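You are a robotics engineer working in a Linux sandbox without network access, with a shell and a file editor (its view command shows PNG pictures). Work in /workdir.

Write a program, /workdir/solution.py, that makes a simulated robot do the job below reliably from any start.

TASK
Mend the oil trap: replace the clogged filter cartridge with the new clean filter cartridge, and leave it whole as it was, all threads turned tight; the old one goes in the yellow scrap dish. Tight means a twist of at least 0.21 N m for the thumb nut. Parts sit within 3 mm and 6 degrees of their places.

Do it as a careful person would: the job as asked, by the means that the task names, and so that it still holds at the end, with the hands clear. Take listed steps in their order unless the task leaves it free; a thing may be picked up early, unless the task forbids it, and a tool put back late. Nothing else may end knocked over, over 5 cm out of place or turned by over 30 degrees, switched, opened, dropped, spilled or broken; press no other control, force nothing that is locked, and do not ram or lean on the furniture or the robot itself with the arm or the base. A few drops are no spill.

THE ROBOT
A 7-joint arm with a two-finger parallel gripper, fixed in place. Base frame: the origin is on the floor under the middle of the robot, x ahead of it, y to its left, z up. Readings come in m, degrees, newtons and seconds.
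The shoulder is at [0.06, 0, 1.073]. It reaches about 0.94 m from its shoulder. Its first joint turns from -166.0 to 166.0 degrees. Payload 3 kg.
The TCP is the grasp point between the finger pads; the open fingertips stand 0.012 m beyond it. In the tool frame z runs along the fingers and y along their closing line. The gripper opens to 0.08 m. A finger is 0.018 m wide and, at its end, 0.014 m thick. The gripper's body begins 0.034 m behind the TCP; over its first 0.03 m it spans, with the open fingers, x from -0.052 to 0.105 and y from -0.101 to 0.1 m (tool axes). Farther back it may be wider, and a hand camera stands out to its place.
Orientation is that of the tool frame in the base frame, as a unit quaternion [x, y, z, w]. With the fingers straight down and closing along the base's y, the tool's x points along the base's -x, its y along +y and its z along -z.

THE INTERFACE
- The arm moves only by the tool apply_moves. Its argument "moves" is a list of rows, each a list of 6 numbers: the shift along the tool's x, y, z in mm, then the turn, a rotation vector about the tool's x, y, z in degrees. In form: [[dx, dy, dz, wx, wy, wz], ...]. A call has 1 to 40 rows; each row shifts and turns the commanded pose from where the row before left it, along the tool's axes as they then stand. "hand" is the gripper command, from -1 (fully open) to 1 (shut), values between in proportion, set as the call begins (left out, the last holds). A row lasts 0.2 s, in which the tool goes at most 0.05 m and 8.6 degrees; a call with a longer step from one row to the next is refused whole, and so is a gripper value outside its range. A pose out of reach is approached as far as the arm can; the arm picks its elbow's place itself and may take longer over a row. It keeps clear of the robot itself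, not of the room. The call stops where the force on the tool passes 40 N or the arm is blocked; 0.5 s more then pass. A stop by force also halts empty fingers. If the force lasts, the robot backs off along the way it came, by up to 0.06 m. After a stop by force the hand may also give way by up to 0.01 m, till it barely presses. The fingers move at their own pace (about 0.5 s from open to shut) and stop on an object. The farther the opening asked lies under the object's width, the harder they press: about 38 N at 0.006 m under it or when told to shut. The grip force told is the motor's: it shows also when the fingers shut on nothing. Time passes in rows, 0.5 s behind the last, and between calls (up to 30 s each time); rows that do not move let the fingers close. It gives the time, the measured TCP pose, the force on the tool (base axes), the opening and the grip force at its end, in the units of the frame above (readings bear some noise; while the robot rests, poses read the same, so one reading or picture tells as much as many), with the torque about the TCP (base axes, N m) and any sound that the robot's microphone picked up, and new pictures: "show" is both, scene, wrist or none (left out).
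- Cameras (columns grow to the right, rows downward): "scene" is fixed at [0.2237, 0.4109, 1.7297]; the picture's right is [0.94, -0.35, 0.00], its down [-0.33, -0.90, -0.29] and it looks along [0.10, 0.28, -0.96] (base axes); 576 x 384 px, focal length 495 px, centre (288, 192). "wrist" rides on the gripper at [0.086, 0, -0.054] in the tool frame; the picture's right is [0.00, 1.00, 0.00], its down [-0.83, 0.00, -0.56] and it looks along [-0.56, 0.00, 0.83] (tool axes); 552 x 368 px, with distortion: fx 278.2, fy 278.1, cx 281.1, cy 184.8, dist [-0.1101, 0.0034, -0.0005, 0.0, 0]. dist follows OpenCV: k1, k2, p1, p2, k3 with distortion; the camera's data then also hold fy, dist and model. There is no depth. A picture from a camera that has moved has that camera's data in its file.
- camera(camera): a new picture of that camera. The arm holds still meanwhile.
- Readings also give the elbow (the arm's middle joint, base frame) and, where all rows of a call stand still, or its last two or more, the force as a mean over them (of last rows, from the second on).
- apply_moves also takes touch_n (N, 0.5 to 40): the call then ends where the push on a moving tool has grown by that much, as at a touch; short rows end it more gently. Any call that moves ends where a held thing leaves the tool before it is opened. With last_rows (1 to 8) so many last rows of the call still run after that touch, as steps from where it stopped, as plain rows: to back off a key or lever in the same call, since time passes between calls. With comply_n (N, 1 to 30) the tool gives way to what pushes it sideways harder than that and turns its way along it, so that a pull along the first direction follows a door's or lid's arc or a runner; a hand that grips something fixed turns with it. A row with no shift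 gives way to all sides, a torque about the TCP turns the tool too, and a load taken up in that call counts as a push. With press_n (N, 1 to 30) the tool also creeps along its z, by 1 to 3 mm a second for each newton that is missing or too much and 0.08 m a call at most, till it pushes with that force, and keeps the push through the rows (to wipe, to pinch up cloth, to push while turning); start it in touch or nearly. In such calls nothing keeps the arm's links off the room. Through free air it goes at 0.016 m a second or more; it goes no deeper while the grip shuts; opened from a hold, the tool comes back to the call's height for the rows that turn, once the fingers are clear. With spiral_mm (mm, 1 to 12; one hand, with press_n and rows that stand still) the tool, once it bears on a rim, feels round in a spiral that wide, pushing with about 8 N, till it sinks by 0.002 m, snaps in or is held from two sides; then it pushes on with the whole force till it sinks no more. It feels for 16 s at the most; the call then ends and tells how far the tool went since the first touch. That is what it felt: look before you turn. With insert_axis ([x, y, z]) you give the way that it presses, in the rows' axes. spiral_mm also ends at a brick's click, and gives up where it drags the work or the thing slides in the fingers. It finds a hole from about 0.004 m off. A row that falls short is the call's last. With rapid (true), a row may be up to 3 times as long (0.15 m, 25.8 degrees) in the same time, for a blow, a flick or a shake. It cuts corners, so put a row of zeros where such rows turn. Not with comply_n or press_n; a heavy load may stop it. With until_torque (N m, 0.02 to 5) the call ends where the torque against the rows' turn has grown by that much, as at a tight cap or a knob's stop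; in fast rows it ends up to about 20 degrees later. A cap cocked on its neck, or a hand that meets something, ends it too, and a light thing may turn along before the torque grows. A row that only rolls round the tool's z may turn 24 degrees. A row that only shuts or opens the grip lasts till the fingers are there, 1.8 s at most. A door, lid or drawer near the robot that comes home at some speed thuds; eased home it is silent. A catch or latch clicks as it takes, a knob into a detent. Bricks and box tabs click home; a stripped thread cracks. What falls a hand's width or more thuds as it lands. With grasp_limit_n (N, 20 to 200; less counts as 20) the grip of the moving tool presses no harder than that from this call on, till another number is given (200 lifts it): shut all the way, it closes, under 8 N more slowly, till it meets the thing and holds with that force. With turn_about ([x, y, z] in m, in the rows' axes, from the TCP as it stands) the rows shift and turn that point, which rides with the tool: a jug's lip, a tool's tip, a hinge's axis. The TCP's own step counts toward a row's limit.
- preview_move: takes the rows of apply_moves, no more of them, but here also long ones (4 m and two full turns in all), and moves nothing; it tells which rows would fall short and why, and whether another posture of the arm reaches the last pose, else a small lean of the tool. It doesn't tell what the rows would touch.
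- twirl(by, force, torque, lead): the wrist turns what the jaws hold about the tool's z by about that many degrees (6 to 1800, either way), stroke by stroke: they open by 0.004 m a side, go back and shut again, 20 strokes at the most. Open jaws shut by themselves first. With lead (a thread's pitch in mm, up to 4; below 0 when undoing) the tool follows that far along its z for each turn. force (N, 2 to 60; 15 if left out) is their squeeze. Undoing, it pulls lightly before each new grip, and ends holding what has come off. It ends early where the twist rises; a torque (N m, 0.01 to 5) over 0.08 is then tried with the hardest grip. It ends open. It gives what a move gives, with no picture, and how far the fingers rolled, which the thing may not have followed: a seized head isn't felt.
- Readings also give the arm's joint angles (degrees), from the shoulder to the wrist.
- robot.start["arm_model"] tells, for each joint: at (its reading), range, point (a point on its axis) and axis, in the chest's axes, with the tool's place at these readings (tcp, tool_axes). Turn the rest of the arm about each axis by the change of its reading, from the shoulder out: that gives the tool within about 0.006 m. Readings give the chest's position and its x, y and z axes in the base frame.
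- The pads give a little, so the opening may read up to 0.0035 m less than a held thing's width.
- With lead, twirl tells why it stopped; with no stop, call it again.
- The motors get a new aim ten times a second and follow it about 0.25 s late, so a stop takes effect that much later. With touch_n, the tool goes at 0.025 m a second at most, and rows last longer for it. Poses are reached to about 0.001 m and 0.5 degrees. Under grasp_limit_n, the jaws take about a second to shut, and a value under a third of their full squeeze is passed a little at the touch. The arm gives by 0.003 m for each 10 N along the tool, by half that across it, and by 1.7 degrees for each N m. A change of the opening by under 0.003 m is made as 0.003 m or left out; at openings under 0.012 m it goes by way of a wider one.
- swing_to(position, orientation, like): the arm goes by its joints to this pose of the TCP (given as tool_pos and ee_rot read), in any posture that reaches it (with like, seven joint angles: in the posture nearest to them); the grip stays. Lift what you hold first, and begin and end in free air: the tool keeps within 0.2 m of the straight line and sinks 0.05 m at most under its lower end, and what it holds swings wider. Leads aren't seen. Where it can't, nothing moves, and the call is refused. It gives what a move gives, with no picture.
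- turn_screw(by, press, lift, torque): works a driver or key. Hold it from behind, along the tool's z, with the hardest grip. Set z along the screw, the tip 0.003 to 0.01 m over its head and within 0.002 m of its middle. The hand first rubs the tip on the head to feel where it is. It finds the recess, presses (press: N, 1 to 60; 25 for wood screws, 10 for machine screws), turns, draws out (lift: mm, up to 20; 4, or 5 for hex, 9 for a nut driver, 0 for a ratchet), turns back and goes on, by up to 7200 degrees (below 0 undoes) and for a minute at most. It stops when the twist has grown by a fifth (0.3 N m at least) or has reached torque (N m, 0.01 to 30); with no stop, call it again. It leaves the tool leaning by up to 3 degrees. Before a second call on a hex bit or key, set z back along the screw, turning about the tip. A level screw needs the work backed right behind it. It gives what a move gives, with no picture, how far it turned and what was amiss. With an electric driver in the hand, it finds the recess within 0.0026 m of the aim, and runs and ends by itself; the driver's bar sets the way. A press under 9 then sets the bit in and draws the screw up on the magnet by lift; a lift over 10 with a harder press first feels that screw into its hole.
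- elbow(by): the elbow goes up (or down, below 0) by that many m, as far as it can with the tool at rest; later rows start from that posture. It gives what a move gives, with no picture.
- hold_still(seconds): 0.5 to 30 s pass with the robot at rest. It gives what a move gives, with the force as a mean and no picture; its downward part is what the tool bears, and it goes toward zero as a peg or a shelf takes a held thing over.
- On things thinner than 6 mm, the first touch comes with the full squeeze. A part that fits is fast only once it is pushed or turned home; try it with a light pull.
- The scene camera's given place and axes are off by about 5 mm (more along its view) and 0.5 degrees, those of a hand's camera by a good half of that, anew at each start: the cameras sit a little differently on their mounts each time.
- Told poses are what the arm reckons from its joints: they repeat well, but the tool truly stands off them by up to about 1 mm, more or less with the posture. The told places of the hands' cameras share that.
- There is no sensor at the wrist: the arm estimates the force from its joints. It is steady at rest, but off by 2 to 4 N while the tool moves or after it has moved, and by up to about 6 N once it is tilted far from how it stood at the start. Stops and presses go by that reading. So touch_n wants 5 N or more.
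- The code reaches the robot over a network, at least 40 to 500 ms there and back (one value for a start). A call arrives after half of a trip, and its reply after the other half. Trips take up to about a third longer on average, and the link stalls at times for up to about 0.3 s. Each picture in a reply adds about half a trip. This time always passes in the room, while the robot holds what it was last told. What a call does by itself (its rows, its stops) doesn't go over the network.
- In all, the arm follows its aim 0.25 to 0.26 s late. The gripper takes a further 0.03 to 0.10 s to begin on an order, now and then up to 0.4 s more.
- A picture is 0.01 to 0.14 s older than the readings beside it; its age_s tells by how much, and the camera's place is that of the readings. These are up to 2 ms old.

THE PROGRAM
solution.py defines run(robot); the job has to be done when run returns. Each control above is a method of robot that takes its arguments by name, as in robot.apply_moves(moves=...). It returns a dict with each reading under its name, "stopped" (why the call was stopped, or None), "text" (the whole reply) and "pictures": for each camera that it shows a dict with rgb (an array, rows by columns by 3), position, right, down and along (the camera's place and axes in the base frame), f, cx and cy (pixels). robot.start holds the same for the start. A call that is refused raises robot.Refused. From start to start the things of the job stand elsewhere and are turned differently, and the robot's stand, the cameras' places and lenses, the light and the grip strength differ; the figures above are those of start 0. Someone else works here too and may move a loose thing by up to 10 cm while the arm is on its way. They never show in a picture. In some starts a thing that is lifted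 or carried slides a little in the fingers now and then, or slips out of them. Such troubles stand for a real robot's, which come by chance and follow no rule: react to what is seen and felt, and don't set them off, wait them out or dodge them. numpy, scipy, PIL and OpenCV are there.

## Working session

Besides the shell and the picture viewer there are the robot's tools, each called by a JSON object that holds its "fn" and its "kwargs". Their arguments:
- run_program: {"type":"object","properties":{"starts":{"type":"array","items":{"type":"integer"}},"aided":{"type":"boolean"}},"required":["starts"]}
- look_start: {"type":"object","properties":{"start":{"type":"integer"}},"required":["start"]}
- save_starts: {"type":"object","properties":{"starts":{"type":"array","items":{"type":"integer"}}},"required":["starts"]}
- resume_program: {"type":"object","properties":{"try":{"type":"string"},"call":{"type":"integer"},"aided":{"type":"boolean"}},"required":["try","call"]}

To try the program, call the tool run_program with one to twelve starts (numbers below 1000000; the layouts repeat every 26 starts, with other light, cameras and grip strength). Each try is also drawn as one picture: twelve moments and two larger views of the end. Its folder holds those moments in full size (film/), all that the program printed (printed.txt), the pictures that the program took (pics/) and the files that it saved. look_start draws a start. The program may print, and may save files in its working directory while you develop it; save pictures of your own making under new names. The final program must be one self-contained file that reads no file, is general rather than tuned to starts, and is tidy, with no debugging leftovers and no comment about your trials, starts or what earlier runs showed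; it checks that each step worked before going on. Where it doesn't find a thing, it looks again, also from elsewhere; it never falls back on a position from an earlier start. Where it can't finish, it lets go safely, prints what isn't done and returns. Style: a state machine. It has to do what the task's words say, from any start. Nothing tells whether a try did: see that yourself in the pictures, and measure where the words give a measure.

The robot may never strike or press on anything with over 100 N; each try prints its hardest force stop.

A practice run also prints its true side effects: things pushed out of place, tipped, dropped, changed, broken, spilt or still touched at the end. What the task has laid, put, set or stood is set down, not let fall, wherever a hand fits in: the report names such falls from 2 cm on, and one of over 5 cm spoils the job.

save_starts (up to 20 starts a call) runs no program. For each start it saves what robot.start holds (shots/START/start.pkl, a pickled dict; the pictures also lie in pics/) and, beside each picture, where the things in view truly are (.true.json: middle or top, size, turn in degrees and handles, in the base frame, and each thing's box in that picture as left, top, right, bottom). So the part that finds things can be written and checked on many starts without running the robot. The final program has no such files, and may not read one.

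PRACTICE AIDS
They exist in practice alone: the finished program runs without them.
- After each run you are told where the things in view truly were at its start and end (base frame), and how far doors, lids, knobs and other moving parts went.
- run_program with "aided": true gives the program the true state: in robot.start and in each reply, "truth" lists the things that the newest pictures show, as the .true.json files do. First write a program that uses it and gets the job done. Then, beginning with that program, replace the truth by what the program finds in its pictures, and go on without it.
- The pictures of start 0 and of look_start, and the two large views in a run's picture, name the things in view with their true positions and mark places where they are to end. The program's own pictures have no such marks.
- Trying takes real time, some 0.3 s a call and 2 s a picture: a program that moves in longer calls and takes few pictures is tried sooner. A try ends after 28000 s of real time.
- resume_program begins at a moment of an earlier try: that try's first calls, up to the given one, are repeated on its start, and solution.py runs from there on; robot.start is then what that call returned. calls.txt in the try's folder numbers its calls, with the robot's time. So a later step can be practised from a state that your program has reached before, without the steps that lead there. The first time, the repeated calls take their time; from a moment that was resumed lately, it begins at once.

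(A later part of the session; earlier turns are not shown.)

```bash
cd /workdir && wc -l src/*.py && ls runs | tail -20
```

```text
  192 src/a_geom.py
  145 src/b_parts.py
  164 src/c_view.py
   67 src/d_find.py
  182 src/e_arm.py
  321 src/f_bench.py
  225 src/g_eyes.py
  319 src/h_hand.py
  116 src/i_nuts.py
  241 src/j_job.py
 1972 total
049_start322
049_start323
050_start323
051_start318
052_start315
053_start318
054_start324
054_start325
054_start326
054_start327
054_start328
054_start329
054_start330
054_start331
054_start332
054_start333
054_start334
054_start335
055_start331
056_start331
```

```bash
cd /workdir && cat src/a_geom.py src/b_parts.py src/c_view.py src/d_find.py
```

```text
from contextlib import contextmanager, suppress
from copy import copy
from enum import Enum
from functools import cache, cached_property
from itertools import islice, product

import cv2
import numpy as np
from scipy.spatial.transform import Rotation


# ------------------------------------------------------------------ geometry

UP = np.array([0.0, 0.0, 1.0])


def turn(axis, degrees):
    return Rotation.from_euler(axis, degrees, degrees=True).as_matrix()


def frame(position=(0, 0, 0), axes=np.eye(3)):
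    pose = np.eye(4)
    pose[:3, :3], pose[:3, 3] = axes, position
    return pose


def upright(x, y, z, yaw=0.0):
    return frame((x, y, z), turn("z", yaw))


def nudge(step):
    """The pose of a shift (m) and a rotation vector (degrees)."""
    return frame(step[:3], Rotation.from_rotvec(step[3:], degrees=True).as_matrix())


def inverse(pose):
    return frame(-pose[:3, :3].T @ pose[:3, 3], pose[:3, :3].T)


def step_between(pose, other):
    step = inverse(pose) @ other
    return np.r_[step[:3, 3], Rotation.from_matrix(step[:3, :3]).as_rotvec(degrees=True)]


def blend(pose, other, share):
    return pose @ nudge(step_between(pose, other) * share)


def close_by(pose, other, distance=0.008, angle=8):
    step = step_between(pose, other)
    return length(step[:3]) < distance and length(step[3:]) < angle


def carry(pose, points):
    return np.asarray(points) @ pose[:3, :3].T + pose[:3, 3]


def carry_all(poses, points):
    return np.einsum("nij,pj->npi", poses[:, :3, :3], points, optimize=True) + poses[:, None, :3, 3]


def raised(pose, height):
    return frame(UP * height) @ pose


def length(vectors):
    return np.linalg.norm(vectors, axis=-1)


def bearing(vector):
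    return np.degrees(np.arctan2(vector[1], vector[0]))


def wrap(degrees, period=360.0):
    return (degrees + period / 2) % period - period / 2


def lean(pose):
    """Degrees between a pose's z axis and the vertical."""
    return np.degrees(np.arccos(np.clip(pose[2, 2], -1, 1)))


class Solid:
    """A prism along z over a rounded rectangle: a box, a cylinder or a tray."""

    def __init__(self, foot, top, half=(0, 0), radius=0.0, at=(0, 0)):
        self.foot, self.top, self.radius = foot, top, radius
        self.half, self.at = np.array(half, float), np.array(at, float)

    def moved(self, shift):
        return Solid(self.foot + shift[2], self.top + shift[2], self.half, self.radius, self.at + shift[:2])

    def beside(self, points):
        out = np.abs(points[..., :2] - self.at) - self.half
        return length(np.maximum(out, 0)) + np.minimum(out.max(-1), 0) - self.radius

    def distance(self, points):
        return np.maximum(self.beside(points), np.maximum(self.foot - points[..., 2], points[..., 2] - self.top))

    def hides(self, points, eye, margin):
        """Whether the prism, grown by a margin, lies between the points and the eye."""
        ways = eye - points + 1e-9
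        ends = (np.array([self.foot - margin, self.top + margin]) - points[:, 2:]) / ways[:, 2:]
        level = length(ways[:, :2])
        nearest = ((self.at - points[:, :2]) * ways[:, :2]).sum(1) / level ** 2
        reach = (length(self.half) + self.radius + margin) / level
        first = np.max([ends.min(1), nearest - reach, 0.001 / length(ways)], 0)
        last = np.min([ends.max(1), nearest + reach, np.ones(len(points))], 0)
        path = points + np.linspace(first, last, 11)[..., None] * ways
        return (first < last) & (self.beside(path) < margin).any(0)

    def rim(self, z, spacing):
        """Line pieces (middle, direction) round the prism at a height."""
        middles, ways = [], []
        for quarter in range(4):
            spin = turn("z", 90 * quarter)[:2, :2]
            across, along = np.roll(self.half, quarter)
            for share in shares(2 * along, spacing):
                middles.append(spin @ (across + self.radius, along * (2 * share - 1)))
                ways.append(spin[:, 1])
            for share in shares(self.radius * np.pi / 2, spacing):
                out = turn("z", 90 * share)[:2, :2]
                middles.append(spin @ ((across, along) + self.radius * out[:, 0]))
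                ways.append(spin @ out[:, 1])
        return np.insert(np.array(middles) + self.at, 2, z, 1), np.insert(np.array(ways), 2, 0, 1)

    def flanks(self, eye, spacing):
        """Line pieces of the two sides that bound a cylinder as seen from the eye."""
        sight = eye[:2] - self.at
        swing = np.degrees(np.arccos(min(1.0, self.radius / length(sight))))
        middles = [(*(self.at + self.radius * turn("z", bearing(sight) + side * swing)[:2, 0]),
                    self.foot + share * (self.top - self.foot))
                   for side in (-1, 1) for share in shares(self.top - self.foot, spacing)]
        return np.array(middles), np.tile(UP, (len(middles), 1))


def shares(span, spacing):
    count = int(np.ceil(span / spacing))
    return (np.arange(count) + 0.5) / max(count, 1)


class Shape:
    """The solids that a thing fills, and the edges and the colour by which a camera knows it."""

    def __init__(self, solids, lines=(), flanks=(), spots=(), paint=None, glass=False, crisp=0.85):
        self.solids, self.lines, self.flanks = solids, list(lines), flanks
        self.spots, self.paint, self.glass = np.array(spots), paint, glass
        self.crisp = crisp  # the support that a good picture gives its outline
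        self.round = bool(flanks)
        self.height = max(solid.top for solid in solids)
        self.middle = UP * (self.height + min(solid.foot for solid in solids)) / 2
        self.span = max(length(np.abs(solid.at) + solid.half) + solid.radius for solid in solids)

    @cached_property
    def skin(self):
        return np.vstack([solid.rim(z, 0.008)[0] for solid in self.solids
                          for z in np.linspace(solid.foot, solid.top, 2 + int((solid.top - solid.foot) / 0.025))])

    def with_part(self, shape, place, outlined):
        """This shape with an upright part on it, whose edges may count as its own."""
        whole = copy(self)
        whole.solids = self.solids + [solid.moved(place[:3, 3]) for solid in shape.solids]
        if outlined:
            whole.lines = self.lines + [(carry(place, points), ways @ place[:3, :3].T) for points, ways in shape.lines]
        return whole

    def distance(self, points):
        return np.min([solid.distance(points) for solid in self.solids], axis=0)

    def hides(self, points, eye, margin=-0.0002):
        """Whether the shape lies between the points and the eye (all in its own frame)."""
        return np.any([solid.hides(points, eye, margin) for solid in self.solids], axis=0)

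    def edges(self, eye):
        """The edge pieces that show from the eye; of glass only the outer contour."""
        pieces = self.lines + [solid.flanks(eye, 0.002) for solid in self.flanks]
        points, ways = (np.vstack(column) for column in zip(*pieces))
        keep = ~self.hides(points, eye)
        if self.glass:
            keep &= ~self.hides(points, 2 * points - eye)
        return points[keep], ways[keep]


def gap(shape, pose, other, other_pose):
    """The room between two shapes; below 0 where they overlap."""
    between = inverse(other_pose) @ pose
    return min(other.distance(carry(between, shape.skin)).min(),
               shape.distance(carry(inverse(between), other.skin)).min())


def underside(shape, pose):
    return carry(pose, shape.skin)[:, 2].min()


# ----------------------------------------------------------------- the things
# Each thing's frame stands in the middle of its foot; lengths are in metres.

def ramp(value, low, high):
    return np.clip((value - low) / (high - low), 0, 1)


def tones(rgb):
    """Brightness, blueness and greenness of colours."""
    red, green, blue = np.moveaxis(np.log(rgb + 6.0), -1, 0)
    return rgb[..., 1], blue - red, green - (red + blue) / 2


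def slate(light, blue, green):
    return ramp(blue, -0.12, -0.02) * ramp(blue, 0.75, 0.6) * ramp(light, 165, 145) * ramp(light, 40, 55) \
        * ramp(np.abs(green), 0.12, 0.08)


def cobalt(light, blue, green):
    return ramp(blue, 0.1, 0.55) * ramp(light, 35, 50)


def yellow(light, blue, green):
    return ramp(green, 0.13, 0.22) * ramp(blue, -0.3, -0.5)


def pale(light, blue, green):
    return ramp(light, 85, 130) * ramp(blue, -0.5, -0.35) * ramp(np.abs(green), 0.12, 0.07)


def charcoal(light, blue, green):
    return ramp(light, 150, 120) * ramp(blue, 0.2, 0.05) * ramp(blue, -0.55, -0.4) * ramp(np.abs(green), 0.14, 0.08)


def ashen(light, blue, green):
    return ramp(light, 15, 30) * ramp(blue, 0.2, 0.08) * ramp(blue, -0.6, -0.45) * ramp(np.abs(green), 0.13, 0.08)


def smoky(light, blue, green):
    return ramp(blue, -0.45, -0.3) * ramp(light, 200, 170) * ramp(light, 30, 45) * ramp(green, -0.08, 0.03)


def brown(light, blue, green):
    return ramp(blue, -0.1, -0.3) * ramp(green, 0.2, 0.13)


def mint(light, blue, green):
    return ramp(green, 0.06, 0.1) * ramp(blue, -0.55, -0.45)


def ring(radius, z, spacing=0.002, at=(0, 0)):
    return Solid(z, z, radius=radius, at=at).rim(z, spacing)


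def patch(half_x, half_y, z, count=(4, 3)):
    return [(x, y, z) for x in np.linspace(-half_x, half_x, count[0]) for y in np.linspace(-half_y, half_y, count[1])]


BOARD_TOP = 0.728
BOARD_THICKNESS = 0.008
STUD_SPACING = 0.056
STUD_TOP = 0.117
BLOCK_TOP = 0.0344
RECESS_FLOOR = 0.027
BAR_SEAT = 0.093
NUT_SEAT = 0.105
THREAD_LENGTH = 0.007
THREAD_PITCH = 0.00125
DISH_FLOOR = 0.004
FINGERTIP = 0.012


def board_shape():
    slab = Solid(-BOARD_THICKNESS, 0, (0.25, 0.155))
    return Shape([slab], [slab.rim(0, 0.01)], spots=patch(0.235, 0.14, 0, (9, 6)), paint=slate)


def leaflet_shape():
    """The leaflet leans back from its foot, behind the board; the board's y points away from the robot."""
    return Shape([Solid(0, top, (0.25, 0.01), at=(0, y)) for y, top in ((0.01, 0.04), (0.035, 0.11), (0.065, 0.26))])


def base_shape():
    block = Solid(0, BLOCK_TOP, (0.078, 0.046))
    barbs = Solid(0.01, 0.026, (0.101, 0.007))
    studs = [Solid(BLOCK_TOP, STUD_TOP, radius=0.004, at=(side * STUD_SPACING, 0)) for side in (-1, 1)]
    lines = [block.rim(BLOCK_TOP, 0.003), block.rim(0, 0.006), ring(0.0305, BLOCK_TOP, 0.004)]
    return Shape([block, barbs, *studs], lines, spots=patch(0.06, 0.037, BLOCK_TOP, (4, 2)), paint=pale, crisp=0.75)


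def bar_shape():
    bar = Solid(0, 0.012, (0.071, 0.013))
    holes = [ring(0.0058, 0.012, 0.0015, (side * STUD_SPACING, 0)) for side in (-1, 1)]
    return Shape([bar], [bar.rim(0.012, 0.002), bar.rim(0, 0.003), *holes], spots=patch(0.035, 0.007, 0.012, (5, 2)),
                 paint=cobalt)


def nut_shape():
    head, hub = Solid(0.005, 0.015, radius=0.0141), Solid(0, 0.005, radius=0.008)
    return Shape([head, hub], [head.rim(0.015, 0.0015), head.rim(0.005, 0.002), ring(0.0045, 0.015, 0.001)], [head],
                 ring(0.009, 0.015, 0.008)[0], charcoal, crisp=0.58)


def cartridge_shape(paint):
    caps = [Solid(0, 0.0033, radius=0.0189), Solid(0.0467, 0.05, radius=0.0189)]
    pleats = Solid(0.0033, 0.0467, radius=0.0183)
    lines = [ring(0.0189, z) for z in (0, 0.0467, 0.05)] + [ring(0.0073, z) for z in (0, 0.05)]
    spots = np.vstack([ring(0.011, z, 0.02)[0] for z in (0.012, 0.03, 0.046)])
    return Shape([*caps, pleats], lines, [pleats], spots, paint, crisp=0.6)


def bowl_shape():
    wall, crown = Solid(0, 0.0615, radius=0.029), Solid(0.0615, 0.066, radius=0.0255)
    lines = [wall.rim(0, 0.002), wall.rim(wall.top, 0.002), crown.rim(crown.top, 0.002)]
    spots = np.vstack([ring(0.018, z, 0.02)[0] for z in (0.015, 0.035, 0.055)])
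    return Shape([wall, crown], lines, [wall], spots, smoky, glass=True, crisp=0.36)


def dish_shape():
    tray = Solid(0, 0.024, (0.032, 0.047), 0.018)
    return Shape([tray], [tray.rim(0.024, 0.004)], spots=patch(0.025, 0.04, 0.016), paint=yellow)


def finger_solids(opening):
    """Each finger steps outward from its pad toward the gripper's body."""
    steps = ((-0.005, FINGERTIP, 0, 0.0137), (-0.012, -0.005, 0.009, 0.0195), (-0.019, -0.012, 0.012, 0.024),
             (-0.034, -0.019, 0.004, 0.027))
    return [Solid(foot, top, (0.009, (far - near) / 2), at=(0, side * (opening + near + far) / 2))
            for side in (-1, 1) for foot, top, near, far in steps]


@cache
def hand_shape(opening):
    body = Solid(-0.11, -0.035, (0.018, 0.09), 0.01)
    plug = Solid(-0.11, -0.05, (0.012, 0.017), at=(-0.04, 0))
    camera = Solid(-0.11, -0.05, (0.038, 0.016), at=(0.067, 0))
    wrist = Solid(-0.25, -0.11, radius=0.06)
    return Shape([*finger_solids(opening), body, plug, camera, wrist])


BOARD, BASE, BAR, NUT, BOWL, DISH = board_shape(), base_shape(), bar_shape(), nut_shape(), bowl_shape(), dish_shape()
CLEAN, CLOGGED, LEAFLET = cartridge_shape(ashen), cartridge_shape(brown), leaflet_shape()
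PEG = Shape([Solid(0, 0.006, radius=0.012, at=(0.162, -0.07))])  # in the board's frame


# -------------------------------------------------------------------- seeing

EDGE_CONTRAST = 6.0  # grey levels across 2 px at which an edge counts half


def grain_of(rgb):
    """The direction of the edges at each pixel, as a doubled angle of length up to 1."""
    dx, dy = (cv2.Sobel(rgb, cv2.CV_32F, *order, scale=0.25) for order in ((1, 0), (0, 1)))
    xx, yy, xy = (dx * dx).sum(2), (dy * dy).sum(2), (dx * dy).sum(2)
    return cv2.GaussianBlur(np.dstack([xx - yy, 2 * xy]) / (xx + yy + 2 * EDGE_CONTRAST ** 2)[..., None], (0, 0), 1.2)


class View:
    """A picture with its camera's place and lens."""

    def __init__(self, picture):
        self.rgb = cv2.GaussianBlur(picture["rgb"].astype(np.float32), (0, 0), 0.7)
        self.grain = grain_of(self.rgb)
        axes = Rotation.from_matrix(np.column_stack([picture[key] for key in ("right", "down", "along")]))
        self.pose = frame(picture["position"], axes.as_matrix())
        self.focal = np.array([picture["f"], picture.get("fy", picture["f"])])
        self.centre = np.array([picture["cx"], picture["cy"]])
        self.dist = np.array(picture.get("dist", np.zeros(5)))
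        self.gain = 1.0  # makes up for a picture that is too dark or too bright

    def shrunk(self, scale):
        """The same view with fewer pixels."""
        if scale > 0.95:
            return self
        small = copy(self)
        small.rgb = cv2.resize(self.rgb, None, fx=scale, fy=scale, interpolation=cv2.INTER_AREA)
        small.focal, small.centre = self.focal * scale, (self.centre + 0.5) * scale - 0.5
        small.grain = grain_of(small.rgb)
        return small

    def pixels(self, points):
        """Where points given in the camera's own frame show; far outside if they cannot."""
        depth = np.maximum(points[..., 2], 1e-4)
        x, y = points[..., 0] / depth, points[..., 1] / depth
        k1, k2, p1, p2, k3 = self.dist
        r2 = x * x + y * y
        gain = np.where(r2 < 2.4, 1 + r2 * (k1 + r2 * (k2 + r2 * k3)), 9.0)
        bent = (x * gain + 2 * p1 * x * y + p2 * (r2 + 2 * x * x), y * gain + p1 * (r2 + 2 * y * y) + 2 * p2 * x * y)
        return np.stack(bent, -1) * self.focal + self.centre

    def project(self, points):
        return self.pixels(carry(inverse(self.pose), points))

    def covers(self, pixels, margin=2):
        rows, columns = self.rgb.shape[:2]
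        return ((pixels >= margin) & (pixels <= (columns - 1 - margin, rows - 1 - margin))).all(-1)

    def sample(self, pixels, image=None):
        """The picture (or an image like it) at a table of pixels; 0 outside."""
        where = np.clip(pixels, -9, 9999).astype(np.float32)
        blocks = [cv2.remap(self.rgb if image is None else image, where[first:first + 30000], None, cv2.INTER_LINEAR)
                  for first in range(0, len(where), 30000)]
        return np.concatenate(blocks)

    def painted(self, paint):
        """How well each pixel's colour goes with a paint, from 0 to 1."""
        return paint(*tones(self.rgb * self.gain)).astype(np.float32)

    def likeness(self, points, ways):
        """How well the picture shows each row of a table of edge pieces (in the camera's frame), up to 1."""
        pixels = self.pixels(points)
        dx, dy = np.moveaxis(self.pixels(points + 1e-4 * ways) - pixels, -1, 0)
        grain, size = self.sample(pixels, self.grain), np.hypot(dx, dy) + 1e-9
        shown = np.maximum((size * self.covers(pixels, 0)).sum(1), 0.6 * np.median(size, 1) * size.shape[1])
        return ((grain[..., 0] * (dy * dy - dx * dx) - grain[..., 1] * 2 * dx * dy) / size).sum(1) / shown

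    def stands_out(self, shape, seen):
        """For poses in the camera's frame: how far the shape's colour differs from the ground round it as it should.
        Glass tints the board greener and the mat bluer."""
        inner = np.median(self.sample(self.pixels(carry_all(seen, shape.spots))), 1)[:, None]
        circle = ring(1.1 * np.hypot(shape.span, shape.middle[2]), 0, 0.012)[0]
        outer = self.sample(self.pixels(carry_all(seen, shape.middle[None]) + circle))
        if shape.glass:
            (_, blue, green), (_, ground_blue, ground_green) = tones(inner), tones(outer)
            greener = ramp(green - ground_green, 0.008, 0.022) * ramp(green - ground_green, 0.12, 0.08)
            bluer = ramp(blue - ground_blue, 0.1, 0.2) * ramp(np.minimum(green, ground_green), 0.08, 0.12)
            return ramp(np.maximum(greener, bluer).mean(1), 0.1, 0.55)
        ratio = np.log((outer + 6) / (inner + 6))
        shade = ratio.mean(-1, keepdims=True)
        return ramp(length(ratio - shade) + 0.25 * np.abs(shade[..., 0]), 0.06, 0.12).mean(1) ** 2


class Sighting:
    """One thing in one picture; placed(x) is its pose in the camera's frame for the unknowns x."""

    def __init__(self, view, shape, placed, blockers=()):
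        self.view, self.shape, self.placed, self.blockers = view, shape, placed, blockers

    def outline(self, x):
        """The edge points in plain view, with their pixels and the normals there."""
        pose = self.placed(x)
        points, ways = self.shape.edges(inverse(pose)[:3, 3])
        pixels = self.view.pixels(carry(pose, points))
        along = self.view.pixels(carry(pose, points + 1e-4 * ways)) - pixels
        keep = self.view.covers(pixels, 4)
        for shape, place in self.blockers:
            into = inverse(place)
            keep &= ~shape.hides(carry(into @ pose, points), into[:3, 3], 0.0008)
        normals = along[:, ::-1] * (1, -1) / (length(along)[:, None] + 1e-9)
        self.share = keep.mean()
        return points[keep], ways[keep], pixels[keep], normals[keep]

    def contrast(self, pixels, normals, offsets):
        """How fast the colour changes across the outline, at these offsets (px) from it."""
        across = np.r_[offsets[0] - 1, offsets[0] - 0.5, offsets, offsets[-1] + 0.5, offsets[-1] + 1]
        line = pixels[:, None] + across[:, None] * normals[:, None]
        sideways = (normals[:, ::-1] * (1, -1))[:, None]
        colours = sum(self.view.sample(line + shift * sideways) for shift in (-1.5, 0, 1.5)) / 3
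        return length(colours[:, 4:] - colours[:, :-4])

    def measure(self, x, reach):
        """Pairs the outline with the likeliest picture edge within reach (px)."""
        self.points, self.ways, pixels, self.normals = self.outline(x)
        self.found, self.trust = pixels, np.zeros(len(pixels))
        if not len(pixels):
            return
        offsets = np.arange(-reach - 0.5, reach + 0.6, 0.5)
        change = self.contrast(pixels, self.normals, offsets)
        before, here, after = change[:, :-2], change[:, 1:-1], change[:, 2:]
        merit = (here >= before) * (here > after) * here ** 2 / (here ** 2 + EDGE_CONTRAST ** 2)
        best = np.arange(len(pixels)), np.argmax(merit * np.exp(-(offsets[1:-1] / reach) ** 2), 1)
        bend = np.minimum(before[best] - 2 * here[best] + after[best], -1e-6)
        offset = offsets[1:-1][best[1]] + np.clip(0.25 * (before[best] - after[best]) / bend, -0.25, 0.25)
        self.found, self.trust = pixels + offset[:, None] * self.normals, merit[best]

    def misfit(self, x):
        return ((self.view.pixels(carry(self.placed(x), self.points)) - self.found) * self.normals).sum(1)

    def support(self, x):
        """How well the picture bears out the visible outline, up to 1."""
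        if self.share < 0.25:
            return 0.0
        pose = self.placed(x)
        return float(self.view.likeness(carry(pose, self.points)[None], self.ways[None] @ pose[:3, :3].T)[0])


def fit(sightings, spread, reaches=(6, 4, 2, 2), start=None):
    """The unknowns that lay the outlines on the picture edges; spread is how far each may be from 0."""
    spread = np.array(spread, float)
    x = np.zeros(len(spread)) if start is None else np.array(start, float)

    def misfits(at):
        return np.concatenate([sighting.misfit(at) for sighting in sightings])

    for reach in reaches:
        for sighting in sightings:
            sighting.measure(x, reach)
        trust = np.concatenate([sighting.trust for sighting in sightings])
        misfit = misfits(x)
        slopes = np.column_stack([(misfits(x + step) - misfit) * 100 for step in np.diag(spread / 100)])
        change = np.zeros(len(x))
        for _ in range(8):
            weight = trust / (1 + ((misfit + slopes @ change) / (0.4 * reach)) ** 2) ** 2
            change = -np.linalg.solve(slopes.T @ (slopes * weight[:, None]) + np.eye(len(x)),
                                      slopes.T @ (weight * misfit) + x / spread)
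        x = x + change * spread
    return x


def spun(poses, degrees):
    """The poses, each turned about its own z by its angle."""
    turns = np.tile(np.eye(4), (len(poses), 1, 1))
    turns[:, :3, :3] = Rotation.from_rotvec(np.outer(degrees, UP), degrees=True).as_matrix()
    return poses @ turns


def grid(centre, reach, step):
    """Points on a level disc."""
    line = step * np.arange(-(reach // step), reach // step + 1)
    shifts = np.stack(np.meshgrid(line, line, 0), -1).reshape(-1, 3)
    return centre + shifts[length(shifts) <= reach]


def posed(points, attitudes):
    """Poses at each of the points in each of the attitudes."""
    poses = np.tile(np.eye(4), (len(points), len(attitudes), 1, 1))
    poses[:, :, :3, :3], poses[:, :, :3, 3] = attitudes, points[:, None]
    return poses.reshape(-1, 4, 4)


def yawed(angles, axes=np.eye(3)):
    return [turn("z", angle) @ axes for angle in angles]


def likeliest(view, shape, poses, count=5, spacing=0.005, outlined=True):
    """Those of the poses at which the picture looks most like the shape, no two of them close together."""
    seen = inverse(view.pose) @ poses
    shown = view.covers(view.pixels(carry_all(seen, shape.middle[None])[:, 0]), 0)
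    poses, seen = poses[shown], seen[shown]
    if not len(poses):
        return []
    eyes = -np.einsum("nji,nj->ni", seen[:, :3, :3], seen[:, :3, 3])
    eye = np.median(eyes, 0)
    if shape.round:
        seen = spun(seen, bearing(eyes.T))
        eye = np.array([np.median(length(eyes[:, :2])), 0, eye[2]])
    score = np.ones(len(poses))
    if shape.paint:
        pixels = view.pixels(carry_all(seen, shape.spots))
        score = view.sample(pixels, view.painted(shape.paint)).sum(1) \
            / np.maximum(view.covers(pixels, 0).sum(1), 0.8 * len(shape.spots))
    if shape.glass:
        score = score * view.stands_out(shape, seen)
    if outlined:
        kept = np.argsort(-score)[:max(1, np.sum(score > 0.6 * score.max()))]
        points, ways = (part[::max(1, len(part) // 70)] for part in shape.edges(eye))
        poses, score = poses[kept], score[kept] * np.concatenate([
            view.likeness(carry_all(some, points), carry_all(some, ways) - some[:, None, :3, 3])
            for some in np.array_split(seen[kept], len(kept) // 5000 + 1)])
    found = []
    while len(found) < count and score.max() > 0:
        found.append(poses[score.argmax()])
        score[length(poses[:, :3, 3] - found[-1][:3, 3]) < spacing] = 0
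    return found


def settle(view, shape, pose, spread, axes=np.eye(3), blockers=(), reaches=(5, 3, 2)):
    """Support and pose of a shape's best fit near a pose; it may shift along and turn about the axes by spread."""
    pivot = frame(carry(pose, shape.middle), axes)
    into, rest = inverse(view.pose), inverse(pivot) @ pose
    sighting = Sighting(view, shape, lambda x: into @ pivot @ nudge(x) @ rest,
                        [(other, into @ place) for other, place in blockers])
    x = fit([sighting], np.maximum(spread, 1e-7), reaches)
    return sighting.support(x), pivot @ nudge(x) @ rest
```

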